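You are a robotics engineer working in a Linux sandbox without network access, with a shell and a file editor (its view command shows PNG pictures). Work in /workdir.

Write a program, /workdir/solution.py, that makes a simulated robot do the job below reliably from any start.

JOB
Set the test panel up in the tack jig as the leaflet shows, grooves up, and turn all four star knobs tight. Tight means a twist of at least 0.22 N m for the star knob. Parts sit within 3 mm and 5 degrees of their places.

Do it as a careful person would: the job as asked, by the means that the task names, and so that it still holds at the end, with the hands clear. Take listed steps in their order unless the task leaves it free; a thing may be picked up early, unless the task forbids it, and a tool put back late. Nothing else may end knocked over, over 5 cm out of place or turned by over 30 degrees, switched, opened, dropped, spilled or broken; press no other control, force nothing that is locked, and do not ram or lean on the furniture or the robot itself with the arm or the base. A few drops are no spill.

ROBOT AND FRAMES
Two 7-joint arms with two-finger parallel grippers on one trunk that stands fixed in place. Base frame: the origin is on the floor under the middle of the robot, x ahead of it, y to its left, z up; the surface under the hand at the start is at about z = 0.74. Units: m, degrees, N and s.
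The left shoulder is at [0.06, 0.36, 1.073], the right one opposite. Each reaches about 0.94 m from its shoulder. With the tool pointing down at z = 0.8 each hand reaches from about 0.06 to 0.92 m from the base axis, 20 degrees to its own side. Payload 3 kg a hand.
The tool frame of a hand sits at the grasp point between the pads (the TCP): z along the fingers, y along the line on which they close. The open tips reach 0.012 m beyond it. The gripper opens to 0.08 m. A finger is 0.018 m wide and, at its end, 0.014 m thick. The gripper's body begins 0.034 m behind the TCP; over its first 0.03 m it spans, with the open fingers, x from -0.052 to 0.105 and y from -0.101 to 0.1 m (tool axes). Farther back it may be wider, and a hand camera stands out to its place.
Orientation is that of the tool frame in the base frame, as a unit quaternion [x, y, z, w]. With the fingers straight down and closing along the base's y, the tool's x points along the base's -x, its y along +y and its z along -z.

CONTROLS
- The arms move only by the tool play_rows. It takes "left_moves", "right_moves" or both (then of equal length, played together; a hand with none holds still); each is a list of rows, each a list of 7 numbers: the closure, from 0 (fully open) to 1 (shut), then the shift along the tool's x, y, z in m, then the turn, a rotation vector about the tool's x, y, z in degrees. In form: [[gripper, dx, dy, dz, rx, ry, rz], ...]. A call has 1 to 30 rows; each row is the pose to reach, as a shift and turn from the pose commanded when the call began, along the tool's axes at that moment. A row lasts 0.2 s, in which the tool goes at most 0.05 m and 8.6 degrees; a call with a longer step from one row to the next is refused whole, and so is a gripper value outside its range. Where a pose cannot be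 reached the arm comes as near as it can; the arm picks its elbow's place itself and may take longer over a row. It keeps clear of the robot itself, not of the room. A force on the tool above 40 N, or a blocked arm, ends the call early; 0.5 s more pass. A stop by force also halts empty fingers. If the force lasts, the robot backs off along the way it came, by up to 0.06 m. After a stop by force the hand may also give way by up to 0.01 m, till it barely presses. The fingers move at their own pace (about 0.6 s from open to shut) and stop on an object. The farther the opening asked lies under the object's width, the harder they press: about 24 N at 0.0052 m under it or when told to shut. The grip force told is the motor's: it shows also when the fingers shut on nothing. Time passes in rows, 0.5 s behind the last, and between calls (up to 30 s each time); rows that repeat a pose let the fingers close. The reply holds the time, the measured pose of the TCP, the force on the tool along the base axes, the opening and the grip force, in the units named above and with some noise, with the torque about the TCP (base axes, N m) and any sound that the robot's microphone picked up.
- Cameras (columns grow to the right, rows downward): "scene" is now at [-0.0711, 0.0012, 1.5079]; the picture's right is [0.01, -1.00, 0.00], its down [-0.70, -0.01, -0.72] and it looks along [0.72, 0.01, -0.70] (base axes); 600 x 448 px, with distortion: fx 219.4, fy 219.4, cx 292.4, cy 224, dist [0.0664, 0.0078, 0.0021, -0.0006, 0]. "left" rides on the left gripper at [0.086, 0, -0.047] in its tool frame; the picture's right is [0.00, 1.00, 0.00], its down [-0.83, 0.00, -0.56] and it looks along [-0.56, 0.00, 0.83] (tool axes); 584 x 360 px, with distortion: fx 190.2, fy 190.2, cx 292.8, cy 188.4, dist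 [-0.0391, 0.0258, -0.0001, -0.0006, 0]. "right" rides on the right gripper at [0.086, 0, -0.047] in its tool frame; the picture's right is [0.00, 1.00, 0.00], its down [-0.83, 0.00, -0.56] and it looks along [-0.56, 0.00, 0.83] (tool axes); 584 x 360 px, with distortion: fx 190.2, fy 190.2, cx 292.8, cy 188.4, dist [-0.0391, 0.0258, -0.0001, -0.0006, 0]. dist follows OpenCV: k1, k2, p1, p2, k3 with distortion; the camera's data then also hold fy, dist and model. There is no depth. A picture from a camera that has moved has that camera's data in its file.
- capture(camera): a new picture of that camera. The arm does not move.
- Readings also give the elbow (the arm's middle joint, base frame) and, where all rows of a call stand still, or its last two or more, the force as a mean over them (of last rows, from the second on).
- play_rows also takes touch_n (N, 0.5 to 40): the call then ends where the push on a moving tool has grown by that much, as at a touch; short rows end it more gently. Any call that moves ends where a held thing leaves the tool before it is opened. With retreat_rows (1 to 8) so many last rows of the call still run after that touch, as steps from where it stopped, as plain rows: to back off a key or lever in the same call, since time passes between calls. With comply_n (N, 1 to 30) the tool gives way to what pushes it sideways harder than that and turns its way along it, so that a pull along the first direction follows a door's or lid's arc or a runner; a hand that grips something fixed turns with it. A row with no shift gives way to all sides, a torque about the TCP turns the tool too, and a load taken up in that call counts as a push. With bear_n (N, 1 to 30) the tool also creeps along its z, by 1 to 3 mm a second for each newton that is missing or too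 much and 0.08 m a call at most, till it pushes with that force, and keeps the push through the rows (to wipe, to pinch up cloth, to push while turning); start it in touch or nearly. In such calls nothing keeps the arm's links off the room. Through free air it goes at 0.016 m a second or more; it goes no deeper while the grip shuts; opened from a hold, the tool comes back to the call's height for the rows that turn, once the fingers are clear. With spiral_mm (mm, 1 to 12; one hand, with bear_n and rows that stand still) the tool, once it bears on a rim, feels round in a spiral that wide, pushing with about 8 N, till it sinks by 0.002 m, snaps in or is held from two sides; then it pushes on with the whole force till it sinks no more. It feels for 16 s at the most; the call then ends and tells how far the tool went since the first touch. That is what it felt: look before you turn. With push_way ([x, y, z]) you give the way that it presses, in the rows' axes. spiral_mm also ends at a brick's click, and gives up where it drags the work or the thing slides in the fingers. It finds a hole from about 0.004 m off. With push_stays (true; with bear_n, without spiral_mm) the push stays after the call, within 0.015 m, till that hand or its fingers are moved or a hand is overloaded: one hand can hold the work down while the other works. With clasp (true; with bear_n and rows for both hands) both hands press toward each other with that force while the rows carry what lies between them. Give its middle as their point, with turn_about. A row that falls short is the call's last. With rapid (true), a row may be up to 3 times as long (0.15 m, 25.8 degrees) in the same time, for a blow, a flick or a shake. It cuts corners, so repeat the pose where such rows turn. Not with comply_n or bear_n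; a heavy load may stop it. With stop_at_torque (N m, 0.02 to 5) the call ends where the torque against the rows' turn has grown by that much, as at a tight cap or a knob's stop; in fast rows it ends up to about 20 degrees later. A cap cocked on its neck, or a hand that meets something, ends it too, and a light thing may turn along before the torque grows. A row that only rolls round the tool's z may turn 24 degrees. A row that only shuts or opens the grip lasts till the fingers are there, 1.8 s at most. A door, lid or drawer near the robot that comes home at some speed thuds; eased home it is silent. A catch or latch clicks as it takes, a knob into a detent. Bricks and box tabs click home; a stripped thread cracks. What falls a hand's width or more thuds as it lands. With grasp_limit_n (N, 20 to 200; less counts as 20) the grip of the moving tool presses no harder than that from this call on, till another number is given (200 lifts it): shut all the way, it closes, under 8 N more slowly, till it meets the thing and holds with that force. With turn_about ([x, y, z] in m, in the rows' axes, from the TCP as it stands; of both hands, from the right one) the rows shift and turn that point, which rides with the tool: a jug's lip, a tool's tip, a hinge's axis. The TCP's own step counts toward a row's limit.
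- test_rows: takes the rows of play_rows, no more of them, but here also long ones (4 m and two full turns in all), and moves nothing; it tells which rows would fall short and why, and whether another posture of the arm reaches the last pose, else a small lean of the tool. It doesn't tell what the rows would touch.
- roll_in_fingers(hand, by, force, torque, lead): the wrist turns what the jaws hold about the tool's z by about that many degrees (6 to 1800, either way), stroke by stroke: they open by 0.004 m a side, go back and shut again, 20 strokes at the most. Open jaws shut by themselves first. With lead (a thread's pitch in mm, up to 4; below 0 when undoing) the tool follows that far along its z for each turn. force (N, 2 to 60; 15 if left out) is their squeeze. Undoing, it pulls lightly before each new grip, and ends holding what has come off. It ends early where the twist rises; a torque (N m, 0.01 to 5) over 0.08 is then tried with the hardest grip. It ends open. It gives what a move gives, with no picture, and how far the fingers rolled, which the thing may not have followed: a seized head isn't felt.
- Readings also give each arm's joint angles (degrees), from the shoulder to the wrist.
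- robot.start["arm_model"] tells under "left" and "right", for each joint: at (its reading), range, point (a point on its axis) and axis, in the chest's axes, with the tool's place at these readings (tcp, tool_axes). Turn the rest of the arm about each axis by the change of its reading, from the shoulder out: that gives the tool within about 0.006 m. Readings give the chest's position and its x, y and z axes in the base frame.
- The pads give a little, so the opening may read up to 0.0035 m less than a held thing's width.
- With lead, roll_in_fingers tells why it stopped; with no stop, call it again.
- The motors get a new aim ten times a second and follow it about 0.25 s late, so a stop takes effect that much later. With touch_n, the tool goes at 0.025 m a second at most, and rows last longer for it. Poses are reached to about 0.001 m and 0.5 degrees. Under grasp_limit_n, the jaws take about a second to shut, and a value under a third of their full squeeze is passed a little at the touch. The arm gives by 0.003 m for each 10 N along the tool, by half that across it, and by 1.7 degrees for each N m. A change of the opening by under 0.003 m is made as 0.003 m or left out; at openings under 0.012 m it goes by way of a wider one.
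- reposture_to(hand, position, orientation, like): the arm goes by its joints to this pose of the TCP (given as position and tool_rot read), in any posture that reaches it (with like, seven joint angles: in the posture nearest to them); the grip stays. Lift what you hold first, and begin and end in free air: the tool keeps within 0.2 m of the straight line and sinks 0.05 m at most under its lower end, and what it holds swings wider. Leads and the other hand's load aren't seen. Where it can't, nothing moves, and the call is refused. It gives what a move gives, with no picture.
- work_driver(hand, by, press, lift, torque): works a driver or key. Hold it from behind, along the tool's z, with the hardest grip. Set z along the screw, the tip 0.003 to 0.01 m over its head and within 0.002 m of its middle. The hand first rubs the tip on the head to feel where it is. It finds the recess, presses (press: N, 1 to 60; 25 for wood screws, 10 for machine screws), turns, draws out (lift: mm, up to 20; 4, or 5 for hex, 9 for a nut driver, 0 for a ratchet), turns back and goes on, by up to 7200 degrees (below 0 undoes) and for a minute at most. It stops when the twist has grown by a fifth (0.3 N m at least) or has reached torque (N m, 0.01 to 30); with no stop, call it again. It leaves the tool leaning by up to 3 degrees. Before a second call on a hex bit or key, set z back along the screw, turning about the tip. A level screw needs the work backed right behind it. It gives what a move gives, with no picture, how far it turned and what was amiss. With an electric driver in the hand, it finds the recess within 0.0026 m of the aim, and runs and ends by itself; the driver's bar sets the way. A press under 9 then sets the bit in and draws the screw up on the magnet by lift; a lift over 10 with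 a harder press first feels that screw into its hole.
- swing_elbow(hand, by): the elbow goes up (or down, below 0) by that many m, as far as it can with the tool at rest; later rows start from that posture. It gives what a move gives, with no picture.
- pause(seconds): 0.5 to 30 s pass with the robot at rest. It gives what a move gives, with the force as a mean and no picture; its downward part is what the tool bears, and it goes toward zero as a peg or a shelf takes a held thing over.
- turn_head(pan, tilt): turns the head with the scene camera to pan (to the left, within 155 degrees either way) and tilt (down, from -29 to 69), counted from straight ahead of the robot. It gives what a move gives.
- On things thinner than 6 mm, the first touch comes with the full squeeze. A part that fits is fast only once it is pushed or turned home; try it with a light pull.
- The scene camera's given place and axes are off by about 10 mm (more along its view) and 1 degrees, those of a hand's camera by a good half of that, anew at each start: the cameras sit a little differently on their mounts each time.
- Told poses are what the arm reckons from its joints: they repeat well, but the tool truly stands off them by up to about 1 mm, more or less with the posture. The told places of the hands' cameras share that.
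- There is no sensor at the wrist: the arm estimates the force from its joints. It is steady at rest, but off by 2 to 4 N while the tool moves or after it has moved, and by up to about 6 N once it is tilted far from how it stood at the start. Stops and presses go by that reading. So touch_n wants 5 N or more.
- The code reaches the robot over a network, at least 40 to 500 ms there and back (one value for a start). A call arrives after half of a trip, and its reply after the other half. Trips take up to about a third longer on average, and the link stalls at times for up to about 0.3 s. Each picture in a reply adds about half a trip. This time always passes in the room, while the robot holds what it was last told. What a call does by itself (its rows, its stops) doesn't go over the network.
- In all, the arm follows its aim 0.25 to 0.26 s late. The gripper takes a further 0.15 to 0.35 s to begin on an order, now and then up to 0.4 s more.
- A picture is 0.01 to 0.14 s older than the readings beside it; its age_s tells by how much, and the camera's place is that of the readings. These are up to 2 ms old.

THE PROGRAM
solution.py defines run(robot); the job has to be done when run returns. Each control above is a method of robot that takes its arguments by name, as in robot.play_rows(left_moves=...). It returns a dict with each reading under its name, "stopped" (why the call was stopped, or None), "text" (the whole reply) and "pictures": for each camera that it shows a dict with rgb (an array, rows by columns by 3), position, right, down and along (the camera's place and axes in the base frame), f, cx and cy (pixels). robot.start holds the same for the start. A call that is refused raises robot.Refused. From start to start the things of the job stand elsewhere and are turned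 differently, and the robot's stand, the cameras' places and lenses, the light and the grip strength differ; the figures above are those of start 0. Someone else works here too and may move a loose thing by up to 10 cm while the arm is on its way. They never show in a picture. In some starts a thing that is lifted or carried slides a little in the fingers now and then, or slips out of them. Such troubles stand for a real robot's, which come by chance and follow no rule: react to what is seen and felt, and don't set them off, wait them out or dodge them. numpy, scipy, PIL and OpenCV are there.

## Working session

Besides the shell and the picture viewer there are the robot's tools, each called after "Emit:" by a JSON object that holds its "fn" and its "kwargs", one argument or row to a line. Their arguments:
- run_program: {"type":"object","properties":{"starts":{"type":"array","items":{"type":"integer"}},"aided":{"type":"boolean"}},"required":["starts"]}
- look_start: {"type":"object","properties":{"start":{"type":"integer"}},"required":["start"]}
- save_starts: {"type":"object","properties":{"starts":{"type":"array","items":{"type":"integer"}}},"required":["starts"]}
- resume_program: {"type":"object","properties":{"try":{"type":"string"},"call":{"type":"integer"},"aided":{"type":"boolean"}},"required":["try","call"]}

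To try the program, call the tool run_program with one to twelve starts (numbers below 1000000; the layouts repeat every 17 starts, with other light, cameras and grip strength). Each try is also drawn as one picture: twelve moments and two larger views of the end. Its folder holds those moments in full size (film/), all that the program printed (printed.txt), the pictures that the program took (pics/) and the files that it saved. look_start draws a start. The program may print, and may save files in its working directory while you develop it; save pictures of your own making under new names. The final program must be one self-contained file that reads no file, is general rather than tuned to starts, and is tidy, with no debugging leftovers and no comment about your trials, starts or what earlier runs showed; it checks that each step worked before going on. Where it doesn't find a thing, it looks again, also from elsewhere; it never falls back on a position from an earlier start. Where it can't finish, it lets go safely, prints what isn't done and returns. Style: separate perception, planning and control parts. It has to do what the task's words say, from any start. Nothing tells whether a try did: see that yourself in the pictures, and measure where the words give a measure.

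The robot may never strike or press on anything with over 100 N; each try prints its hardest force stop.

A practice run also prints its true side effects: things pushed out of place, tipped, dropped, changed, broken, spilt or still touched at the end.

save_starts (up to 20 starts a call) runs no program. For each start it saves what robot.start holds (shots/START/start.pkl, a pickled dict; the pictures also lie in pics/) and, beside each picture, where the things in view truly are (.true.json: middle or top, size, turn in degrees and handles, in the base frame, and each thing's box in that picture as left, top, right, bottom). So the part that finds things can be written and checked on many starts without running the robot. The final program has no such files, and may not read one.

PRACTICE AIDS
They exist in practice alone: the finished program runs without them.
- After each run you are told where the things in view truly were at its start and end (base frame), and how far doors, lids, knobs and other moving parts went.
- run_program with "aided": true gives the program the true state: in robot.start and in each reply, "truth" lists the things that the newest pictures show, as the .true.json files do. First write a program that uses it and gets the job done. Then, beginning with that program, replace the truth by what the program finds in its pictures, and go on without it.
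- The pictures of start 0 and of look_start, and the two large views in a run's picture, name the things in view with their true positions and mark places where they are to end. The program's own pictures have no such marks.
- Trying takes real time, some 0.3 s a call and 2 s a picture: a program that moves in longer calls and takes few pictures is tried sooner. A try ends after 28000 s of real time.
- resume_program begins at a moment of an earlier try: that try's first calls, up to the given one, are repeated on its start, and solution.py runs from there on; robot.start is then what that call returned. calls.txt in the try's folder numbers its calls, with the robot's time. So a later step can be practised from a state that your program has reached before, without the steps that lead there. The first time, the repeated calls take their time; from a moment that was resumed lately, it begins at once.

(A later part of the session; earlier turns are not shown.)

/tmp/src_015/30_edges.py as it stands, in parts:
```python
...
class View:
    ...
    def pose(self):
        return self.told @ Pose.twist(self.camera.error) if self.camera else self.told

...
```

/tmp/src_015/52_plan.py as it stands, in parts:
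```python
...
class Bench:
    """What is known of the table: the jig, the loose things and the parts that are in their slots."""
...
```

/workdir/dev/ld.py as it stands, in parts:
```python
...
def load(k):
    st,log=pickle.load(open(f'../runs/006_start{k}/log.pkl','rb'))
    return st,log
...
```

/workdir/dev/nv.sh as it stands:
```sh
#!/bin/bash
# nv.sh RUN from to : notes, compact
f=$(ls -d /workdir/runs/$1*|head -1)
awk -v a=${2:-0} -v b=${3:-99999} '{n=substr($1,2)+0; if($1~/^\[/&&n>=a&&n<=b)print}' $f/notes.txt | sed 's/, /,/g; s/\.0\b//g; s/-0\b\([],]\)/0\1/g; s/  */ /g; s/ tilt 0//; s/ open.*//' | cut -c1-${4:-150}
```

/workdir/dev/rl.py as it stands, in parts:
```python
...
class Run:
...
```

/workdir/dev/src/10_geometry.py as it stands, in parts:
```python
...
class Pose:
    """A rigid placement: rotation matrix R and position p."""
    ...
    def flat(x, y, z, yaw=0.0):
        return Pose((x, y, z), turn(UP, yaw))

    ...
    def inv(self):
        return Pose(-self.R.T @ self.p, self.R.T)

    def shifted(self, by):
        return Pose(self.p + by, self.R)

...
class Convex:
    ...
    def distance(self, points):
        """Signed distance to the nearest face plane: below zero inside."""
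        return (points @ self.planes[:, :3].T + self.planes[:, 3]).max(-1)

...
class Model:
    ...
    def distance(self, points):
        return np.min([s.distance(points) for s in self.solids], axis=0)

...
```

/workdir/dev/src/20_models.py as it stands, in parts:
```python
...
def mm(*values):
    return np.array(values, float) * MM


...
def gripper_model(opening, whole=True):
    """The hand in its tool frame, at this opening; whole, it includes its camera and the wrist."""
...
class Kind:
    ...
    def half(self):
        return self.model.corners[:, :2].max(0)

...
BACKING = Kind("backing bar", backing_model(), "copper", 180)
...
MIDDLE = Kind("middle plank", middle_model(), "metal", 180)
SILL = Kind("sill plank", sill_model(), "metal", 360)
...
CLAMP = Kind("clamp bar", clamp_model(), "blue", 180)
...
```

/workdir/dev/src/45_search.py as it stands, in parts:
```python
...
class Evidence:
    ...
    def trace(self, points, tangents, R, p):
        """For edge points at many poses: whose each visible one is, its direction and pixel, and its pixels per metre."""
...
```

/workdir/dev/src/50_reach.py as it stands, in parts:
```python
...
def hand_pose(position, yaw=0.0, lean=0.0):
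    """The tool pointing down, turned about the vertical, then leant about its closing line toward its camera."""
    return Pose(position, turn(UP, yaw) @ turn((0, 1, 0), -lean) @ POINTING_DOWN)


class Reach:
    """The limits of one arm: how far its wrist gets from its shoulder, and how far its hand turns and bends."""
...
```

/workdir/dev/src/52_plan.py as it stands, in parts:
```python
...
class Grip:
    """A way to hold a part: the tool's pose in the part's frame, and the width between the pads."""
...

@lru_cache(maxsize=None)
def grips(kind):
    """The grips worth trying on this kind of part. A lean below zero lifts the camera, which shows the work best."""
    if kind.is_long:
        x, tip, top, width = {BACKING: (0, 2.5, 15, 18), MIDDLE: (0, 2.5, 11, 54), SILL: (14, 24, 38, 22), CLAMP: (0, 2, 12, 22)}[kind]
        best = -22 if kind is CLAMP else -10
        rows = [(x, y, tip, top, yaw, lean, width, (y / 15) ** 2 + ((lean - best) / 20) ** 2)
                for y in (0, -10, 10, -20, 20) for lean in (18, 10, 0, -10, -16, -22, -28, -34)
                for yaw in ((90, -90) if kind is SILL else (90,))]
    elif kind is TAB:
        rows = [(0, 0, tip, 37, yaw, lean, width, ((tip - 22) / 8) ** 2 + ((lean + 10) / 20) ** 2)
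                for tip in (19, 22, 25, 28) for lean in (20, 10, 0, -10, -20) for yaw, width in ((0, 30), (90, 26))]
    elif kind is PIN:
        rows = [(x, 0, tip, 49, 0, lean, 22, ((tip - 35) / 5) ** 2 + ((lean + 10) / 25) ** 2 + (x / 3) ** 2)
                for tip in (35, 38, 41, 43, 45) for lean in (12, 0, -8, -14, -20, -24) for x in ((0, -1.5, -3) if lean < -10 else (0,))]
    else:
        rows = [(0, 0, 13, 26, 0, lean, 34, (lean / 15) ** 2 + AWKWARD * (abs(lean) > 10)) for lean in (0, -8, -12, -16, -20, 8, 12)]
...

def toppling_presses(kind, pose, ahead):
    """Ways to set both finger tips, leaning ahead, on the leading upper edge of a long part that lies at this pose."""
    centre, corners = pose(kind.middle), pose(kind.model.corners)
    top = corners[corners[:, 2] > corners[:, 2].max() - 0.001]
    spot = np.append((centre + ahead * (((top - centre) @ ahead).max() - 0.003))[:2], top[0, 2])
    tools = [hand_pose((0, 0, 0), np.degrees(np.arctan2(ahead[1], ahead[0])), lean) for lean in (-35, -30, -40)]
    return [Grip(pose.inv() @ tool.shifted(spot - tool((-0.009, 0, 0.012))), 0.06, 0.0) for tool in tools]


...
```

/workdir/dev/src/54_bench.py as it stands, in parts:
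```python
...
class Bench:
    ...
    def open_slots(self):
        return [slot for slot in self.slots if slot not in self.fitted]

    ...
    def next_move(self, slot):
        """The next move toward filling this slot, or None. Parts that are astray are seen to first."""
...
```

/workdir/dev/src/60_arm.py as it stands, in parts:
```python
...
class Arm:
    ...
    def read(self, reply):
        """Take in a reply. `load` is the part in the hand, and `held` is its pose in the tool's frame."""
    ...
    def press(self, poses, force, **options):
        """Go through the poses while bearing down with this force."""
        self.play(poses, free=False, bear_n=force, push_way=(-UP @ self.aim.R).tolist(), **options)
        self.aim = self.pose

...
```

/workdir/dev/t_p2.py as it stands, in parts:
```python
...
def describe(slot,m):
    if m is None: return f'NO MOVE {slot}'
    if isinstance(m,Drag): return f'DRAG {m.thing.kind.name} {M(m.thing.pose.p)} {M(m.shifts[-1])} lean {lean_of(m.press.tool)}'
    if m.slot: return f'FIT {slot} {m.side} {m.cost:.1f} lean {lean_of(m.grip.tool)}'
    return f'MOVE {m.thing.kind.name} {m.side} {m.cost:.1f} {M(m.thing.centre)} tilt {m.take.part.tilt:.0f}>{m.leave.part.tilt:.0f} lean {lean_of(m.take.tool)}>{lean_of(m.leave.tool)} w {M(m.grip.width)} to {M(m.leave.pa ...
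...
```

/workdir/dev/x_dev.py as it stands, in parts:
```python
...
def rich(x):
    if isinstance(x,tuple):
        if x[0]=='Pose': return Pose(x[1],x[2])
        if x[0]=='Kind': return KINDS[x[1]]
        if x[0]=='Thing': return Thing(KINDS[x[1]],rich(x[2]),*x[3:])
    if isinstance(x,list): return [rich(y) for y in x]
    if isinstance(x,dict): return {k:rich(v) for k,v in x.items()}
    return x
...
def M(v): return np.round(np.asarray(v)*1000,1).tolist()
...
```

Emit:
{"fn": "run_program", "kwargs": {
  "starts": [27,29,30,32,39,40,41,42],
  "aided": true
}}

```text
start 27: the program ran to its end; ended at 2092 s after 653 calls; force stops 0; side effects: none; picture: runs/022_start27/film.png
truly, at the start (base frame, m): stop pin middle [0.771, -0.146, 0.77], turned -94.0 degrees; stop pin middle [0.767, -0.197, 0.77], turned -94.0 degrees; stop pin middle [0.763, -0.249, 0.77], turned -94.0 degrees; stop pin middle [0.759, -0.301, 0.77], turned -94.0 degrees; backing bar middle [0.58, 0.323, 0.747], turned -100.0 degrees; sill plank middle [0.898, 0.308, 0.759], turned -84.0 degrees; clamp bar middle [0.821, -0.275, 0.746], turned -90.0 degrees; backing bar middle [0.646, 0.388, 0.747], turned -93.0 degrees; sill plank middle [0.712, 0.319, 0.759], turned 86.0 degrees; clamp bar middle [0.91, -0.193, 0.746], turned -86.0 degrees; middle plank middle [0.801, 0.306, 0.751], turned -80.0 degrees; run-off tab middle [0.583, -0.062, 0.758], turned -121.0 degrees; run-off tab middle [0.621, -0.225, 0.758], turned -78.0 degrees; run-off tab middle [0.595, -0.28, 0.758], turned -93.0 degrees; run-off tab middle [0.616, -0.365, 0.758], turned -55.0 degrees; star knob middle [0.657, -0.155, 0.753], turned -29.0 degrees
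truly, at the end (base frame, m): stop pin middle [0.84, 0.1, 0.768], turned -126.0 degrees; stop pin middle [0.671, 0.0, 0.768], turned 41.0 degrees; stop pin middle [0.839, 0.0, 0.768], turned 19.0 degrees; stop pin middle [0.67, 0.1, 0.768], turned 32.0 degrees; sill plank middle [0.802, 0.049, 0.794], turned -90.0 degrees; clamp bar middle [0.817, 0.05, 0.819], turned -90.0 degrees; sill plank middle [0.708, 0.05, 0.794], turned 90.0 degrees; clamp bar middle [0.694, 0.05, 0.819], turned -90.0 degrees; middle plank middle [0.755, 0.05, 0.786], turned -90.0 degrees; run-off tab middle [0.777, 0.145, 0.778], turned 90.0 degrees; run-off tab middle [0.733, 0.146, 0.778], turned 90.0 degrees; run-off tab middle [0.733, -0.046, 0.778], turned -90.0 degrees; run-off tab middle [0.777, -0.046, 0.778], turned 90.0 degrees; star knob middle [0.816, 0.15, 0.838], turned -73.0 degrees; star knob middle [0.693, 0.15, 0.838], turned -57.0 degrees; star knob middle [0.816, -0.05, 0.838], turned 0.0 degrees
Setback: the backing bar slipped out of the fingers
Setback: the run-off tab slipped out of the fingers
Setback: the stop pin slipped out of the fingers
The panel is set up and all four knobs are tight.

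start 29: the program ran to its end; ended at 2258 s after 744 calls; force stops 0; side effects: none; picture: runs/022_start29/film.png
truly, at the start (base frame, m): stop pin middle [0.78, -0.159, 0.77], turned -91.0 degrees; stop pin middle [0.778, -0.211, 0.77], turned -91.0 degrees; stop pin middle [0.777, -0.263, 0.77], turned -91.0 degrees; stop pin middle [0.776, -0.315, 0.77], turned -91.0 degrees; backing bar middle [0.574, 0.252, 0.747], turned -94.0 degrees; sill plank middle [0.897, 0.347, 0.759], turned -91.0 degrees; clamp bar middle [0.843, -0.241, 0.746], turned -90.0 degrees; backing bar middle [0.64, 0.348, 0.747], turned -91.0 degrees; sill plank middle [0.714, 0.289, 0.759], turned 95.0 degrees; clamp bar middle [0.91, -0.205, 0.746], turned -83.0 degrees; middle plank middle [0.81, 0.316, 0.751], turned -82.0 degrees; run-off tab middle [0.578, -0.062, 0.758], turned -72.0 degrees; run-off tab middle [0.583, -0.165, 0.758], turned -112.0 degrees; run-off tab middle [0.598, -0.248, 0.758], turned -88.0 degrees; run-off tab middle [0.623, -0.355, 0.758], turned -79.0 degrees; star knob middle [0.681, -0.135, 0.753], turned 21.0 degrees
truly, at the end (base frame, m): stop pin middle [0.839, 0.1, 0.768], turned -128.0 degrees; stop pin middle [0.67, 0.0, 0.768], turned 37.0 degrees; stop pin middle [0.67, 0.1, 0.768], turned 42.0 degrees; stop pin middle [0.839, 0.0, 0.768], turned 21.0 degrees; sill plank middle [0.802, 0.049, 0.794], turned -90.0 degrees; clamp bar middle [0.816, 0.051, 0.819], turned -90.0 degrees; sill plank middle [0.707, 0.049, 0.794], turned 90.0 degrees; clamp bar middle [0.693, 0.051, 0.819], turned -90.0 degrees; middle plank middle [0.755, 0.049, 0.786], turned -90.0 degrees; run-off tab middle [0.777, 0.146, 0.778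], turned -90.0 degrees; run-off tab middle [0.733, 0.146, 0.778], turned -90.0 degrees; run-off tab middle [0.777, -0.046, 0.778], turned 90.0 degrees; run-off tab middle [0.733, -0.046, 0.778], turned -90.0 degrees; star knob middle [0.816, 0.15, 0.838], turned -17.0 degrees; star knob middle [0.694, 0.15, 0.838], turned -64.0 degrees; star knob middle [0.816, -0.05, 0.838], turned 120.0 degrees
Setback: the grip missed the run-off tab
Setback: the stop pin slipped out of the fingers
Setback: the stop pin slipped out of the fingers
Setback: the star knob slipped out of the fingers
The panel is set up and all four knobs are tight.

start 30: the program ran to its end; ended at 2160 s after 642 calls; force stops 0; side effects: none; picture: runs/022_start30/film.png
truly, at the start (base frame, m): stop pin middle [0.762, -0.15, 0.77], turned -84.0 degrees; stop pin middle [0.768, -0.202, 0.77], turned -84.0 degrees; stop pin middle [0.774, -0.254, 0.77], turned -84.0 degrees; stop pin middle [0.779, -0.305, 0.77], turned -84.0 degrees; backing bar middle [0.576, 0.34, 0.747], turned -80.0 degrees; sill plank middle [0.91, 0.35, 0.759], turned -76.0 degrees; clamp bar middle [0.839, -0.258, 0.746], turned -90.0 degrees; backing bar middle [0.632, 0.362, 0.747], turned -83.0 degrees; sill plank middle [0.714, 0.371, 0.759], turned 92.0 degrees; clamp bar middle [0.91, -0.289, 0.746], turned -98.0 degrees; middle plank middle [0.802, 0.318, 0.751], turned -87.0 degrees; run-off tab middle [0.594, -0.106, 0.758], turned -115.0 degrees; run-off tab middle [0.589, -0.21, 0.758], turned -66.0 degrees; run-off tab middle [0.563, -0.307, 0.758], turned -81.0 degrees; run-off tab middle [0.62, -0.413, 0.758], turned -63.0 degrees; star knob middle [0.607, -0.037, 0.753],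 turned 2.0 degrees
truly, at the end (base frame, m): stop pin middle [0.84, 0.1, 0.768], turned -103.0 degrees; stop pin middle [0.67, 0.0, 0.768], turned 44.0 degrees; stop pin middle [0.84, 0.0, 0.768], turned 11.0 degrees; stop pin middle [0.67, 0.1, 0.768], turned 42.0 degrees; sill plank middle [0.803, 0.049, 0.794], turned -90.0 degrees; clamp bar middle [0.816, 0.05, 0.819], turned 90.0 degrees; sill plank middle [0.708, 0.05, 0.794], turned 90.0 degrees; clamp bar middle [0.694, 0.05, 0.819], turned -90.0 degrees; middle plank middle [0.755, 0.05, 0.786], turned -90.0 degrees; run-off tab middle [0.777, 0.146, 0.778], turned 90.0 degrees; run-off tab middle [0.733, 0.146, 0.778], turned 90.0 degrees; run-off tab middle [0.733, -0.046, 0.778], turned -90.0 degrees; run-off tab middle [0.777, -0.046, 0.778], turned 89.0 degrees; star knob middle [0.816, 0.15, 0.838], turned -135.0 degrees; star knob middle [0.693, 0.15, 0.838], turned -59.0 degrees; star knob middle [0.693, -0.05, 0.838], turned 0.0 degrees
Setback: the backing bar slipped out of the fingers
Setback: the backing bar slipped out of the fingers
Setback: the stop pin slipped out of the fingers
The panel is set up and all four knobs are tight.

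start 32: the program ran to its end; ended at 1913 s after 622 calls; force stops 0; side effects: none; picture: runs/022_start32/film.png
truly, at the start (base frame, m): stop pin middle [0.761, -0.138, 0.77], turned -97.0 degrees; stop pin middle [0.755, -0.19, 0.77], turned -97.0 degrees; stop pin middle [0.749, -0.241, 0.77], turned -97.0 degrees; stop pin middle [0.743, -0.293, 0.77], turned -97.0 degrees; backing bar middle [0.576, 0.225, 0.747], turned -88.0 degrees; sill plank middle [0.914, 0.375, 0.759], turned -111.0 degrees; clamp bar middle [0.833, -0.249, 0.746], turned -90.0 degrees; backing bar middle [0.636, 0.304, 0.747], turned -96.0 degrees; sill plank middle [0.697, 0.334, 0.759], turned 90.0 degrees; clamp bar middle [0.9, -0.287, 0.746], turned -79.0 degrees; middle plank middle [0.792, 0.352, 0.751], turned -77.0 degrees; run-off tab middle [0.606, -0.06, 0.758], turned -77.0 degrees; run-off tab middle [0.577, -0.184, 0.758], turned -89.0 degrees; run-off tab middle [0.607, -0.265, 0.758], turned -94.0 degrees; run-off tab middle [0.588, -0.334, 0.758], turned -113.0 degrees; star knob middle [0.584, -0.128, 0.753], turned -17.0 degrees
truly, at the end (base frame, m): stop pin middle [0.839, 0.1, 0.768], turned -77.0 degrees; stop pin middle [0.67, 0.0, 0.768], turned 18.0 degrees; stop pin middle [0.67, 0.1, 0.768], turned 22.0 degrees; stop pin middle [0.84, 0.0, 0.768], turned 34.0 degrees; sill plank middle [0.801, 0.051, 0.794], turned -90.0 degrees; clamp bar middle [0.816, 0.05, 0.819], turned -90.0 degrees; sill plank middle [0.707, 0.049, 0.794], turned 90.0 degrees; clamp bar middle [0.693, 0.05, 0.819], turned -90.0 degrees; middle plank middle [0.754, 0.049, 0.786], turned -90.0 degrees; run-off tab middle [0.777, 0.146, 0.778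], turned -90.0 degrees; run-off tab middle [0.733, 0.146, 0.778], turned 90.0 degrees; run-off tab middle [0.777, -0.046, 0.778], turned 90.0 degrees; run-off tab middle [0.733, -0.046, 0.778], turned -90.0 degrees; star knob middle [0.816, 0.15, 0.838], turned -81.0 degrees; star knob middle [0.694, 0.15, 0.838], turned -77.0 degrees; star knob middle [0.694, -0.05, 0.838], turned 1.0 degrees
Setback: the grip missed the run-off tab
The panel is set up and all four knobs are tight.

start 39: the program ran to its end; ended at 2089 s after 654 calls; force stops 0; side effects: none; picture: runs/022_start39/film.png
truly, at the start (base frame, m): stop pin middle [0.763, -0.164, 0.77], turned -97.0 degrees; stop pin middle [0.756, -0.216, 0.77], turned -97.0 degrees; stop pin middle [0.75, -0.267, 0.77], turned -97.0 degrees; stop pin middle [0.743, -0.319, 0.77], turned -97.0 degrees; backing bar middle [0.574, 0.374, 0.747], turned -80.0 degrees; sill plank middle [0.883, 0.335, 0.759], turned -81.0 degrees; clamp bar middle [0.841, -0.236, 0.746], turned -87.0 degrees; backing bar middle [0.64, 0.369, 0.747], turned -96.0 degrees; sill plank middle [0.703, 0.34, 0.759], turned 91.0 degrees; clamp bar middle [0.913, -0.196, 0.746], turned -101.0 degrees; middle plank middle [0.783, 0.291, 0.751], turned -97.0 degrees; run-off tab middle [0.614, -0.168, 0.758], turned -74.0 degrees; run-off tab middle [0.62, -0.233, 0.758], turned -101.0 degrees; run-off tab middle [0.622, -0.285, 0.758], turned -101.0 degrees; run-off tab middle [0.692, -0.424, 0.758], turned -60.0 degrees; star knob middle [0.595, -0.108, 0.753], turned 19.0 degrees
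truly, at the end (base frame, m): stop pin middle [0.84, 0.1, 0.768], turned -123.0 degrees; stop pin middle [0.839, 0.0, 0.768], turned 12.0 degrees; stop pin middle [0.671, 0.1, 0.768], turned 30.0 degrees; stop pin middle [0.671, 0.0, 0.768], turned 29.0 degrees; sill plank middle [0.802, 0.05, 0.794], turned -90.0 degrees; clamp bar middle [0.816, 0.05, 0.819], turned 90.0 degrees; sill plank middle [0.707, 0.05, 0.794], turned 90.0 degrees; clamp bar middle [0.693, 0.05, 0.819], turned 90.0 degrees; middle plank middle [0.755, 0.05, 0.786], turned 90.0 degrees; run-off tab middle [0.777, 0.146, 0.778], turned -90.0 degrees; run-off tab middle [0.733, 0.146, 0.778], turned 90.0 degrees; run-off tab middle [0.733, -0.046, 0.778], turned -90.0 degrees; run-off tab middle [0.777, -0.046, 0.778], turned 90.0 degrees; star knob middle [0.816, 0.15, 0.838], turned -25.0 degrees; star knob middle [0.816, -0.05, 0.838], turned -60.0 degrees; star knob middle [0.694, -0.05, 0.838], turned 0.0 degrees
Setback: the sill plank slipped out of the fingers
Setback: the stop pin slipped out of the fingers
The panel is set up and all four knobs are tight.

start 40: the program ran to its end; ended at 1956 s after 613 calls; force stops 0; side effects: none; picture: runs/022_start40/film.png
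truly, at the start (base frame, m): stop pin middle [0.73, -0.201, 0.77], turned -89.0 degrees; stop pin middle [0.731, -0.253, 0.77], turned -89.0 degrees; stop pin middle [0.732, -0.305, 0.77], turned -89.0 degrees; stop pin middle [0.732, -0.357, 0.77], turned -89.0 degrees; backing bar middle [0.578, 0.357, 0.747], turned -99.0 degrees; sill plank middle [0.894, 0.337, 0.759], turned -87.0 degrees; clamp bar middle [0.813, -0.282, 0.746], turned -86.0 degrees; backing bar middle [0.643, 0.375, 0.747], turned -95.0 degrees; sill plank middle [0.7, 0.336, 0.759], turned 89.0 degrees; clamp bar middle [0.917, -0.218, 0.746], turned -76.0 degrees; middle plank middle [0.801, 0.37, 0.751], turned -105.0 degrees; run-off tab middle [0.575, -0.058, 0.758], turned -93.0 degrees; run-off tab middle [0.736, -0.144, 0.758], turned -86.0 degrees; run-off tab middle [0.591, -0.203, 0.758], turned -97.0 degrees; run-off tab middle [0.578, -0.382, 0.758], turned -103.0 degrees; star knob middle [0.593, -0.114, 0.753], turned -5.0 degrees
truly, at the end (base frame, m): stop pin middle [0.84, 0.1, 0.768], turned -114.0 degrees; stop pin middle [0.67, 0.1, 0.768], turned 33.0 degrees; stop pin middle [0.67, 0.0, 0.768], turned 31.0 degrees; stop pin middle [0.84, 0.0, 0.768], turned 31.0 degrees; sill plank middle [0.802, 0.05, 0.794], turned -91.0 degrees; clamp bar middle [0.817, 0.05, 0.819], turned -90.0 degrees; sill plank middle [0.707, 0.05, 0.794], turned 89.0 degrees; clamp bar middle [0.693, 0.05, 0.819], turned -90.0 degrees; middle plank middle [0.754, 0.051, 0.786], turned -90.0 degrees; run-off tab middle [0.733, 0.146, 0.778], turned -90.0 degrees; run-off tab middle [0.733, -0.045, 0.778], turned -90.0 degrees; run-off tab middle [0.777, 0.146, 0.778], turned -90.0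 degrees; run-off tab middle [0.777, -0.046, 0.778], turned 90.0 degrees; star knob middle [0.816, 0.15, 0.838], turned -14.0 degrees; star knob middle [0.694, -0.05, 0.838], turned 0.0 degrees; star knob middle [0.694, 0.15, 0.838], turned -75.0 degrees
The panel is set up and all four knobs are tight.

start 41: the program ran to its end; ended at 2120 s after 612 calls; force stops 0; side effects: none; picture: runs/022_start41/film.png
truly, at the start (base frame, m): stop pin middle [0.743, -0.161, 0.77], turned -85.0 degrees; stop pin middle [0.748, -0.213, 0.77], turned -85.0 degrees; stop pin middle [0.753, -0.265, 0.77], turned -85.0 degrees; stop pin middle [0.758, -0.317, 0.77], turned -85.0 degrees; backing bar middle [0.586, 0.31, 0.747], turned -96.0 degrees; sill plank middle [0.921, 0.27, 0.759], turned -86.0 degrees; clamp bar middle [0.829, -0.267, 0.746], turned -91.0 degrees; backing bar middle [0.642, 0.316, 0.747], turned -95.0 degrees; sill plank middle [0.711, 0.339, 0.759], turned 86.0 degrees; clamp bar middle [0.89, -0.145, 0.746], turned -95.0 degrees; middle plank middle [0.806, 0.362, 0.751], turned -99.0 degrees; run-off tab middle [0.576, -0.145, 0.758], turned -114.0 degrees; run-off tab middle [0.624, -0.218, 0.758], turned -95.0 degrees; run-off tab middle [0.577, -0.278, 0.758], turned -55.0 degrees; run-off tab middle [0.583, -0.375, 0.758], turned -87.0 degrees; star knob middle [0.594, -0.047, 0.753], turned -28.0 degrees
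truly, at the end (base frame, m): stop pin middle [0.839, 0.1, 0.768], turned -56.0 degrees; stop pin middle [0.84, 0.0, 0.768], turned 30.0 degrees; stop pin middle [0.67, 0.1, 0.768], turned 37.0 degrees; stop pin middle [0.67, 0.0, 0.768], turned 55.0 degrees; sill plank middle [0.802, 0.051, 0.794], turned -90.0 degrees; clamp bar middle [0.816, 0.05, 0.819], turned 90.0 degrees; sill plank middle [0.706, 0.049, 0.794], turned 90.0 degrees; clamp bar middle [0.693, 0.049, 0.819], turned 90.0 degrees; middle plank middle [0.755, 0.05, 0.786], turned -90.0 degrees; run-off tab middle [0.777, 0.146, 0.778], turned 90.0 degrees; run-off tab middle [0.733, 0.146, 0.778], turned 90.0 degrees; run-off tab middle [0.777, -0.046, 0.778], turned 90.0 degrees; run-off tab middle [0.733, -0.046, 0.778], turned -90.0 degrees; star knob middle [0.816, 0.15, 0.838], turned -135.0 degrees; star knob middle [0.694, 0.15, 0.838], turned -75.0 degrees; star knob middle [0.694, -0.05, 0.838], turned 0.0 degrees
Setback: the run-off tab slipped out of the fingers
Setback: the stop pin slipped out of the fingers
The panel is set up and all four knobs are tight.

start 42: the program ran to its end; ended at 581 s after 229 calls; force stops 0; side effects: none; picture: runs/022_start42/film.png
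truly, at the start (base frame, m): stop pin middle [0.76, -0.2, 0.77], turned -94.0 degrees; stop pin middle [0.756, -0.252, 0.77], turned -94.0 degrees; stop pin middle [0.753, -0.304, 0.77], turned -94.0 degrees; stop pin middle [0.75, -0.356, 0.77], turned -94.0 degrees; backing bar middle [0.56, 0.3, 0.747], turned -92.0 degrees; sill plank middle [0.925, 0.267, 0.759], turned -90.0 degrees; clamp bar middle [0.817, -0.24, 0.746], turned -90.0 degrees; backing bar middle [0.617, 0.292, 0.747], turned -86.0 degrees; sill plank middle [0.687, 0.365, 0.759], turned 84.0 degrees; clamp bar middle [0.915, -0.234, 0.746], turned -81.0 degrees; middle plank middle [0.815, 0.376, 0.751], turned -99.0 degrees; run-off tab middle [0.59, -0.038, 0.758], turned -92.0 degrees; run-off tab middle [0.585, -0.24, 0.758], turned -58.0 degrees; run-off tab middle [0.61, -0.294, 0.758], turned -91.0 degrees; run-off tab middle [0.616, -0.41, 0.758], turned -80.0 degrees; star knob middle [0.64, -0.153, 0.753], turned 15.0 degrees
truly, at the end (base frame, m): stop pin middle [0.76, -0.2, 0.77], turned -94.0 degrees; stop pin middle [0.756, -0.252, 0.77], turned -94.0 degrees; stop pin middle [0.753, -0.304, 0.77], turned -94.0 degrees; stop pin middle [0.75, -0.356, 0.77], turned -94.0 degrees; sill plank middle [0.947, 0.333, 0.759], turned -89.0 degrees; clamp bar middle [0.817, -0.24, 0.746], turned -90.0 degrees; sill plank middle [0.709, 0.05, 0.794], turned 91.0 degrees; clamp bar middle [0.915, -0.234, 0.746], turned -81.0 degrees; middle plank middle [0.756, 0.05, 0.786], turned -90.0 degrees; run-off tab middle [0.777, 0.146, 0.778], turned 90.0 degrees; run-off tab middle [0.733, 0.146, 0.778], turned 90.0 degrees; run-off tab middle [0.733, -0.046, 0.778], turned -90.0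 degrees; run-off tab middle [0.777, -0.046, 0.778], turned 90.0 degrees; star knob middle [0.64, -0.153, 0.753], turned 15.0 degrees; star knob middle [0.651, -0.228, 0.753], turned 18.0 degrees; star knob middle [0.678, -0.306, 0.753], turned -10.0 degrees
Setback: the middle plank slipped out of the fingers
Setback: the sill plank isn't where it was
Giving up: the far sill plank couldn't be fitted
Not done: the far sill plank isn't fitted; the far left stop pin isn't fitted; the near left stop pin isn't fitted; the far right stop pin isn't fitted; the near right stop pin isn't fitted; the far clamp bar isn't fitted; the near clamp bar isn't fitted; the far left star knob isn't fitted; the near left star knob isn't fitted; the far right star knob isn't fitted; the near right star knob isn't fitted; the far left star knob isn't tight; the near left star knob isn't tight; the far right star knob isn't tight; the near right star knob isn't tight
```

```bash
cd /workdir/dev; ./nv.sh 022_start42 150 260 170 | head -50
```

```text
[156] sits the far left run-off tab 4 0.86 [-0.7,-0.9,0] [0,0,-0.7] true [0,0,-0.5] yaw 0
[156] review sill plank 0.78 [0.1,0.1,0] [0,0,0]
[156] review sill plank 0.7 [-0.4,0.3,0] [0,0,-0.1]
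[156] closer [802,338.1,751.1] 0 0.52 true [0,-0.1,-0.1] yaw 0.2
[156] FIT the middle plank left 0.1 [0,0.8,15.9] lean 10 t=360
[158] sight 0.61 [0.3,-0.1,0] [0,0,0] true [0.3,-0.2,-0.1] yaw 0.2
[164] slide -1 0.52
[164] held [-0.2,-0.3,0] [0,-0.1,0.2] true [-0.3,0.5,-0.2] yaw 0.2
[166] lower [0.8,-0.1,-0.9] [ 0.2 1.8 -1. ]
[169] sits the middle plank 1 0.61 [1.3,-0.5,0] [0,0,0.1] true [1,0,0] yaw 0
[169] FIT the near sill plank left 0 [14,0.6,37.4] lean 10 t=398
[171] sight 0.7 [-0.5,-0.1,0] [0,0,0] true [-0.5,-0.1,-0.1] yaw 0.3
[178] slide -1 0.61
[178] held [-0.2,-0.4,0] [0,0,0.2] true [-0.6,0,-0.2] yaw 0.2
[180] lower [0,0.1,-0.5] [-2.2 0.1 -0.2]
[182] slide [0,0.3,-0.5] [-1.6 0.2 -0.1]
[185] sits the near sill plank 1 0.76 [-1.5,-0.1,0] [0,0,0.4] true [1.5,0,0] yaw 1
[185] DRAG sill plank [925.5,266.2,740.1] [-107.9,30.5,0] lean 35 t=431
[187] sight 0.05 [1.1,0.1,0] [0,0,1.7] true [20.4,66.7,-0.1] yaw -0.4
[188] SETBACK the sill plank isn't where it was
[196] sits the far left run-off tab 4 0.77 [-0.4,-0.5,0] [0,0,-1.3] true [0,0,-0.5] yaw 0
[196] search sill plank [925.5,266.2,759.1] at [948.1,332.4,759.1] 0 0.58 true [-1.1,0.6,-0.1] yaw -0.3
[204] sits the far left run-off tab 4 0.82 [-0.8,-0.3,0] [0,0,-0.7] true [0,0,-0.5] yaw 0
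[204] closer [948.2,332.8,759.1] 0 0.59 true [-1.2,0.2,-0.1] yaw -0.1
[204] NO MOVE the far sill plank t=484
[212] sits the far left run-off tab 4 0.83 [-0.7,-0.2,0] [0,0,-0.5] true [0,0,-0.5] yaw 0
[212] search sill plank [948.2,332.8,759.1] at [948,332.8,759.1] 0 0.56 true [-1,0.2,-0.1] yaw -0.1
[212] NO MOVE the far sill plank t=513
[220] sits the far left run-off tab 4 0.84 [-0.9,0,0] [0,0,-0.5] true [0,0,-0.5] yaw 0
[220] search sill plank [948,332.8,759.1] at [947.9,332.6,759.1] 0 0.58 true [-0.9,0.4,-0.1] yaw -0.2
[220] NO MOVE the far sill plank t=541
[228] sits the far left run-off tab 4 0.85 [-0.7,0,0] [0,0,-0.6] true [0,0,-0.5] yaw 0
[228] search sill plank [947.9,332.6,759.1] at [947.9,332.6,759.1] 0 0.58 true [-0.9,0.4,-0.1] yaw -0.2
```

View /workdir/runs/022_start42/film.png

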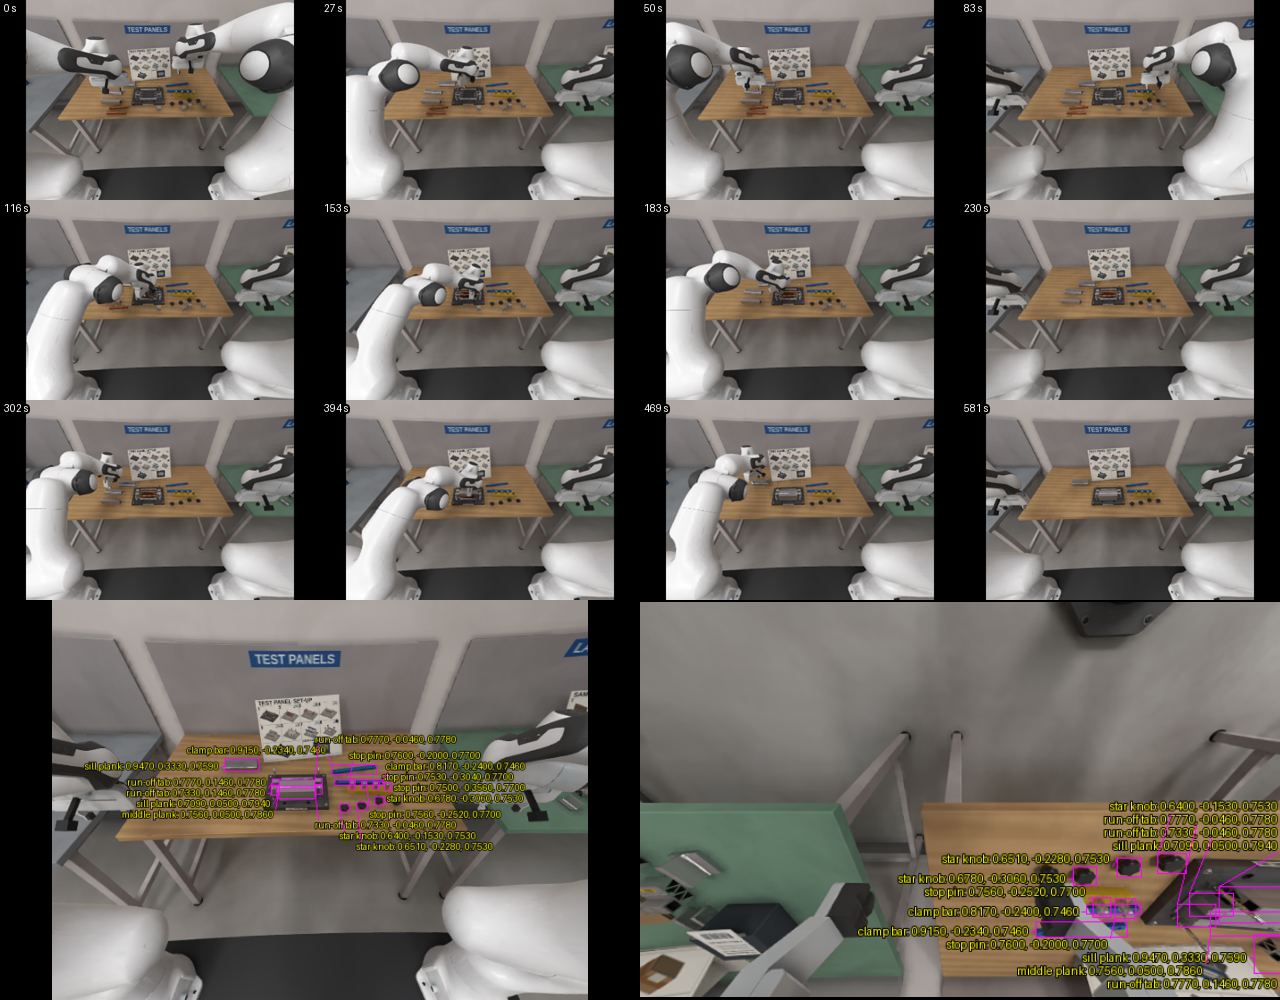

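```bash
cd /workdir/runs; for d in 015* 016* 017* 018* 022*; do grep -B3 -E "SETBACK the (grip missed|.*isn't where|fingers didn't|finger tips|.*between the pads)" $d/notes.txt 2>/dev/null | grep -E "SETBACK|sight|FIT|MOVE|DRAG" | sed "s/^/$d /; s/, /,/g" | cut -c1-140 | head -3; done; for d in 016* 017* 018* 022*; do grep -h -m1 -A12 -E "SETBACK the (grip missed|.*isn't where|fingers didn't|finger tips|.*between the pads)" $d/notes.txt | grep -m1 search | sed "s/^/$d /; s/, /,/g"| cut -c1-120; done
```

```text
017_start17 [154] FIT the middle plank left 0.1 [0.0,0.8,15.9] lean 10 t=379
017_start17 [158]  sight 0.57 [0.1,-0.5,0.0] [0.0,0.0,-0.1] true [0.2,-0.6,1.3] yaw -0.1 tilt 0
017_start17 [164] SETBACK the fingers didn't get down beside the middle plank
017_start18 [34] FIT the far backing bar left 0.4 [0.0,0.7,15.9] lean 10 t=70
017_start18 [37]  sight 0.69 [-0.5,0.3,0.0] [0.0,0.0,0.2] true [0.2,-0.1,0.2] yaw 0.4 tilt 0
017_start18 [44] SETBACK the backing bar isn't between the pads as it should be
017_start19 [34] FIT the far backing bar left 0.4 [0.0,1.1,16.5] lean 16 t=81
017_start19 [37]  sight 0.73 [0.2,0.0,0.0] [0.0,0.0,-0.1] true [-0.9,0.3,-0.7] yaw -0.3 tilt 0
017_start19 [44] SETBACK the backing bar isn't between the pads as it should be
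018_start28 [34] FIT the far backing bar left 0.4 [0.0,1.1,16.5] lean 16 t=64
018_start28 [37]  sight 0.75 [-0.6,0.9,-0.0] [0.0,0.0,0.1] true [-1.4,0.8,0.3] yaw 0.4 tilt 0
018_start28 [44] SETBACK the backing bar isn't between the pads as it should be
018_start29 [50] FIT the near backing bar left 0.8 [0.0,0.7,15.9] lean 10 t=110
018_start29 [53]  sight 0.74 [-0.6,0.1,0.0] [0.0,0.0,0.1] true [0.4,-0.2,0.2] yaw -0.5 tilt 0
018_start29 [59] SETBACK the fingers didn't get down beside the backing bar
018_start30 [53] MOVE backing bar left 4.0 [780.4,50.6,775.9] tilt 112>90 lean -1>0 w 15.0 to [593.7,200.0,748.3] t=134
018_start30 [61] SETBACK the grip missed the backing bar
018_start30 [84] FIT the far left run-off tab left 0.1 [0.6,0.0,35.4] lean 10 t=224
018_start35 [176] FIT the far sill plank left 2.1 [14.0,1.0,38.0] lean 16 t=461
018_start35 [178]  sight 0.65 [-3.6,-3.5,0.0] [0.0,0.0,0.8] true [0.1,0.0,1.0] yaw 0.5 tilt 0
018_start35 [179] SETBACK the sill plank isn't where it was
018_start38 [258] MOVE clamp bar right 0.5 [833.1,-273.7,745.7] tilt 0>0 lean 16>16 w 22.0 to [554.4,50.5,739.7] t=602
018_start38 [262]  sight 0.0 [2.0,3.5,0.0] [0.0,0.0,-1.8] true [52.6,2.3,0.3] yaw -0.6 tilt 0
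018_start38 [263] SETBACK the clamp bar isn't where it was
022_start29 [92] FIT the far right run-off tab right 0.1 [0.6,0.0,35.4] lean 10 t=197
022_start29 [95]  sight 0.81 [0.0,0.4,-0.0] [0.0,0.0,-0.0] true [0.4,-0.2,-0.1] yaw 0.1 tilt 0
022_start29 [101] SETBACK the grip missed the run-off tab
022_start32 [72] FIT the far left run-off tab left 0.2 [0.6,0.0,35.4] lean 10 t=155
022_start32 [74]  sight 0.82 [1.4,0.8,0.0] [0.0,0.0,0.8] true [-0.4,-0.8,0.3] yaw -0.0 tilt 0
022_start32 [80] SETBACK the grip missed the run-off tab
022_start42 [185] DRAG sill plank [925.5,266.2,740.1] [-107.9,30.5,0.0] lean 35 t=431
022_start42 [187]  sight 0.05 [1.1,0.1,-0.0] [0.0,0.0,1.7] true [20.4,66.7,-0.1] yaw -0.4 tilt 0
022_start42 [188] SETBACK the sill plank isn't where it was
017_start17 [172]  search middle plank [796.8,366.6,749.7] at [755.9,326.8,749.7] 0 0.5 true [0.1,-0.8,1.3] yaw 0.1 tilt
017_start18 [52]  search backing bar [585.1,330.0,746.8] at [578.8,279.6,746.8] 0 0.4 true [0.2,0.4,0.2] yaw 0.7 tilt 0
017_start19 [52]  search backing bar [637.2,268.6,747.7] at [638.0,268.9,747.7] 0 0.44 true [-1.0,0.1,-0.7] yaw -0.4 til
018_start28 [52]  search backing bar [561.4,289.3,746.7] at [559.5,219.8,746.7] 0 0.45 true [-0.5,0.2,0.3] yaw 0.3 tilt 
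018_start29 [67]  search backing bar [639.6,348.2,746.8] at [648.4,399.9,746.8] 0 0.41 true [0.6,-0.9,0.2] yaw 0.5 tilt 
018_start30 [69]  search backing bar [780.4,50.6,775.9] at [782.3,49.8,766.8] 0 0.2 true [-0.3,0.2,0.2] yaw 0.1 tilt 0
018_start35 [187]  search sill plank [820.2,398.6,758.0] at [815.7,396.2,758.0] 0 0.55 true [0.3,-0.2,1.0] yaw 0.5 tilt 
018_start38 [271]  search clamp bar [833.1,-273.7,745.7] at [808.3,-330.8,745.7] 0 0.63 true [0.7,-0.2,0.3] yaw -0.5 til
022_start29 [109]  search run-off tab [622.6,-354.8,758.1] at [580.7,-384.7,758.1] 0 0.62 true [0.3,0.7,-0.1] yaw -0.3 t
022_start32 [89]  search run-off tab [606.4,-59.2,757.7] at [619.7,3.7,757.7] 0 0.52 true [0.3,0.3,0.3] yaw -0.2 tilt 0
022_start42 [196]  search sill plank [925.5,266.2,759.1] at [948.1,332.4,759.1] 0 0.58 true [-1.1,0.6,-0.1] yaw -0.3 til
```

```bash
cd /workdir/dev; grep -h "bear_n': 18" /workdir/runs/022_start{27,30,32,40}/trace.txt | sed "s/, /,/g; s/'push_way': [^]]*\]//; s/ T=[^]]*\]//" | cut -c1-170; python - <<'E'
s=open('src/52_plan.py').read()
old=s[s.index('@lru_cache(maxsize=None)\ndef presses'):s.index('def toppling_presses')]
new='''@lru_cache(maxsize=None)
def presses(kind):
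    """Ways to set both finger tips on a long part, one behind the other along it; off its middle they reach it from farther."""
    spots = {SILL: ((14, 38), (7, 38), (-11, 22)), MIDDLE: ((0, 22), (10, 22), (-10, 22)),
             BACKING: ((6, 15), (-6, 15)), CLAMP: ((0, 12), (4, 12), (-4, 12))}[kind]
    made = []
    for yaw, lean, (x, z), end in itertools.product((0, 180), (0, -12, -24, -30, -35, -40, -44, -48, 12, 24, 30, 34), spots, (0, -1, 1)):
        tool, aside = hand_pose((0, 0, 0), yaw, lean), ((x, z) != spots[0]) + abs(end)
        spot = mm(x, 0, z) + (0, end * (kind.half[1] - 0.05), 0)
        tool = tool.shifted(spot - tool((0.009 * np.sign(lean), 0, 0.012)))
        if (abs(lean) > 30 or not aside) and gripper_model(0.06).distance(tool.inv()(kind.model.cloud)).min() > -0.0005:
            made.append(Grip(tool, 0.06, (lean / 30) ** 2 + (lean > 0) + 2 * aside + (z < kind.height)))
    return sorted(made, key=lambda press: press.cost)


'''
open('src/52_plan.py','w').write(s.replace(old,new))
E
cat > t_p7.py <<'E'
# far long parts: how far out can they be fetched
from t_p2 import *
def bench(run,call):
    d=pickle.load(open(f'/workdir/runs/{run}/snaps.pkl','rb')); k=max(c for c in d if c<=call); d=d[k]; r=Run.__new__(Run); st=d.pop('start'); d=r.rich(d)
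    B=Bench({s:Reach(st,s) for s in('left','right')},d['jig'],d['outline']); B.loose=d['loose']
    for i,t in d['fitted']: B.fitted[B.slots[i]]=t
    return B
if __name__=='__main__':
  for k in (SILL,CLAMP): print(len(presses(k)))
  for x,y,yaw in ((.948,.333,0),(.96,.333,0),(.97,.333,0),(.975,.36,0),(.96,.25,15),(.96,.42,-15),(.95,.33,180),(.97,.33,180)):
    B=bench('022_start42',204); t=[t for t in B.loose if t.kind is SILL][0]; t.pose=Pose.flat(x,y,t.pose.p[2],yaw); print('--',x,y,yaw)
    for i in range(5):
        slot=B.open_slots()[0]; t0=time.time(); m=B.next_move(slot)
        print(describe(slot,m), M(m.press.tool.p) if isinstance(m,Drag) else '', f'{time.time()-t0:.0f}s')
        if not isinstance(m,Drag): break
        m.thing.pose=m.thing.pose.shifted(m.shifts[-1])
E
python t_p7.py
```

```text
[205] t=488.3 play_rows left n=16 {'bear_n': 18,} p=[836.6,300.0,792.4] F=[6.9,-0.5,18.1] open=0.0597 grip=0.0 j=[-9,57,15,83,-41,21,-141] stop=None []
[360] t=886.5 play_rows right n=30 {'bear_n': 18,} p=[829.3,-318.1,767.3] F=[6.4,0.2,18.7] open=0.0601 grip=0.0 j=[-20,62,24,83,-66,13,-136] stop=None []
[183] t=469.7 play_rows left n=17 {'bear_n': 18,} p=[835.4,330.3,792.9] F=[1.8,-0.2,18.6] open=0.06 grip=0.1 j=[-3,55,4,86,-46,12,-126] stop=None []
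[332] t=875.5 play_rows right n=25 {'bear_n': 18,} p=[836.6,-368.7,766.9] F=[8.2,-2.3,19.2] open=0.0596 grip=0.1 j=[-4,58,3,84,-20,13,-158] stop=None []
[56] t=127.5 play_rows left n=10 {'bear_n': 18,} p=[614.7,306.2,767.3] F=[7.5,0.7,17.7] open=0.0598 grip=0.1 j=[-25,38,28,122,-37,28,-155] stop=None []
[196] t=435.0 play_rows left n=19 {'bear_n': 18,} p=[823.6,410.5,792.9] F=[9.0,-1.2,17.4] open=0.0598 grip=0.1 j=[-21,55,19,92,6,9,-40] stop=None []
[319] t=714.2 play_rows right n=15 {'bear_n': 18,} p=[861.3,-293.3,766.4] F=[7.0,0.0,17.4] open=0.0598 grip=0.0 j=[-162,-65,163,73,39,23,-210] stop=None []
[326] t=724.9 play_rows right n=10 {'bear_n': 18,} p=[845.5,-297.6,765.7] F=[8.2,-1.4,19.3] open=0.0598 grip=0.1 j=[-153,-69,146,67,48,43,-210] stop=None []
[57] t=131.3 play_rows left n=10 {'bear_n': 18,} p=[626.0,376.7,767.4] F=[7.6,1.4,16.3] open=0.0596 grip=0.1 j=[-26,37,22,121,-29,26,-167] stop=None []
[170] t=372.3 play_rows left n=15 {'bear_n': 18,} p=[843.7,335.4,792.6] F=[2.1,1.7,19.9] open=0.0599 grip=0.0 j=[-10,57,12,83,-31,18,-155] stop=None []
[301] t=692.1 play_rows right n=17 {'bear_n': 18,} p=[829.7,-241.0,766.7] F=[0.8,1.2,18.8] open=0.0599 grip=0.0 j=[0,59,8,87,-15,4,-177] stop=None []
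95
104
-- 0.948 0.333 0
DRAG sill plank [948.0, 333.0, 740.1] [-108.0, 0.0, 0.0] lean -34 [-10.2, 0.0, 37.0] 1s
FIT the far sill plank left 2.6 lean 16  0s
-- 0.96 0.333 0
DRAG sill plank [960.0, 333.0, 740.1] [-39.3, 0.0, 0.0] lean 44 [-12.9, 0.0, 36.9] 0s
DRAG sill plank [920.7, 333.0, 740.1] [-108.0, 0.0, 0.0] lean 30 [15.8, -0.0, 52.9] 0s
FIT the far sill plank left 1.6 lean 16  0s
-- 0.97 0.333 0
NO MOVE the far sill plank  3s
-- 0.975 0.36 0
NO MOVE the far sill plank  3s
-- 0.96 0.25 15
NO MOVE the far sill plank  3s
-- 0.96 0.42 -15
DRAG sill plank [960.0, 420.0, 740.1] [-44.3, 11.9, 0.0] lean 44 [-12.9, -30.0, 36.9] 0s
DRAG sill plank [915.7, 431.9, 740.1] [-115.9, 31.1, 0.0] lean -30 [15.8, 0.0, 52.9] 0s
FIT the far sill plank left 1.9 lean 16  0s
-- 0.95 0.33 180
DRAG sill plank [950.0, 330.0, 740.1] [-108.0, 0.0, 0.0] lean 35 [13.5, 0.0, 53.0] 0s
FIT the far sill plank left 1.5 lean 16  0s
-- 0.97 0.33 180
DRAG sill plank [970.0, 330.0, 740.1] [-26.2, 0.0, 0.0] lean 48 [16.9, 30.0, 52.7] 0s
DRAG sill plank [943.8, 330.0, 740.1] [-96.0, 0.0, 0.0] lean 30 [12.2, 0.0, 52.9] 0s
FIT the far sill plank left 1.6 lean 16  0s
```

```bash
cd /workdir/runs; python - <<'E'
import re,glob
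for d in sorted(glob.glob('01[678]_*')+glob.glob('022_*')):
    rows={'left':[],'right':[]}
    for l in open(d+'/trace.txt'):
        m=re.match(r'\[(\d+)\] t=\S+ (\S+) (left|right).* j=(\[[^]]*\])',l)
        if m: rows[m[3]].append((int(m[1]),eval(m[4])))
    out=[]
    for s,r in rows.items():
        bad=[(n,j) for n,j in r if abs(j[0])>80 or abs(j[2])>80]
        if bad: out.append(f'{s} {len(bad)}/{len(r)} calls {bad[0][0]}..{bad[-1][0]} {bad[0][1]} {bad[len(bad)//2][1]}')
    sh=sum('SHORT' in l for l in open(d+'/notes.txt'))
    print(d,'short',sh,' | '.join(out))
E
grep -h SHORT 022*/notes.txt | cut -c1-200
```

```text
016_start17 short 0 
016_start18 short 0 
016_start19 short 0 
016_start20 short 0 
016_start21 short 0 
016_start22 short 0 
016_start23 short 0 
016_start24 short 0 
016_start25 short 0 
016_start26 short 0 
017_start17 short 1 
017_start18 short 0 
017_start19 short 7 
018_start27 short 1 
018_start28 short 1 
018_start29 short 0 
018_start30 short 90 
018_start31 short 3 
018_start32 short 3 
018_start33 short 1 
018_start35 short 0 
018_start38 short 3 
022_start27 short 2 left 1/268 calls 653..653 [-84, -26, 55, 149, 28, 50, -50] [-84, -26, 55, 149, 28, 50, -50] | right 2/258 calls 101..102 [-126, 20, 118, 152, -24, 35, -55] [-147, 32, 118, 149, -36, 54, -2]
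022_start29 short 0 
022_start30 short 2 
022_start32 short 3 left 1/263 calls 622..622 [-85, -27, 56, 149, 30, 51, -51] [-85, -27, 56, 149, 30, 51, -51] | right 223/237 calls 90..612 [-133, 23, 121, 154, -27, 37, -50] [-115, -80, 115, 50, 71, 73, -39]
022_start39 short 2 left 1/284 calls 654..654 [-82, -26, 54, 149, 27, 50, -50] [-82, -26, 54, 149, 27, 50, -50]
022_start40 short 3 left 1/266 calls 613..613 [-83, -26, 55, 149, 28, 50, -50] [-83, -26, 55, 149, 28, 50, -50]
022_start41 short 0 left 1/270 calls 612..612 [-85, -27, 57, 149, 29, 51, -51] [-85, -27, 57, 149, 29, 51, -51] | right 213/227 calls 100..602 [-142, 20, 125, 153, -23, 37, -51] [-96, -37, 67, 148, 42, 57, -60]
022_start42 short 0 
[540]   SHORT  [-5.7, -4.8, 2.6] 1
[632]   SHORT  [-6.9, -6.0, -0.2] 1
[351]   SHORT  [1.1, 0.5, 5.8] 0
[621]   SHORT  [-8.6, -7.5, 0.9] 1
[160]   SHORT  [-0.3, 1.9, 6.1] 0
[512]   SHORT  [-5.1, -3.5, -2.0] 1
[601]   SHORT  [-5.1, -4.6, -0.8] 1
[611]   SHORT  [6.6, -2.6, 2.6] 1
[633]   SHORT  [-8.1, -8.3, 2.0] 1
[294]   SHORT  [-2.1, -1.9, 4.7] 0
[475]   SHORT  [-4.9, -3.9, 2.1] 1
[592]   SHORT  [-9.5, -8.8, -0.8] 1
```

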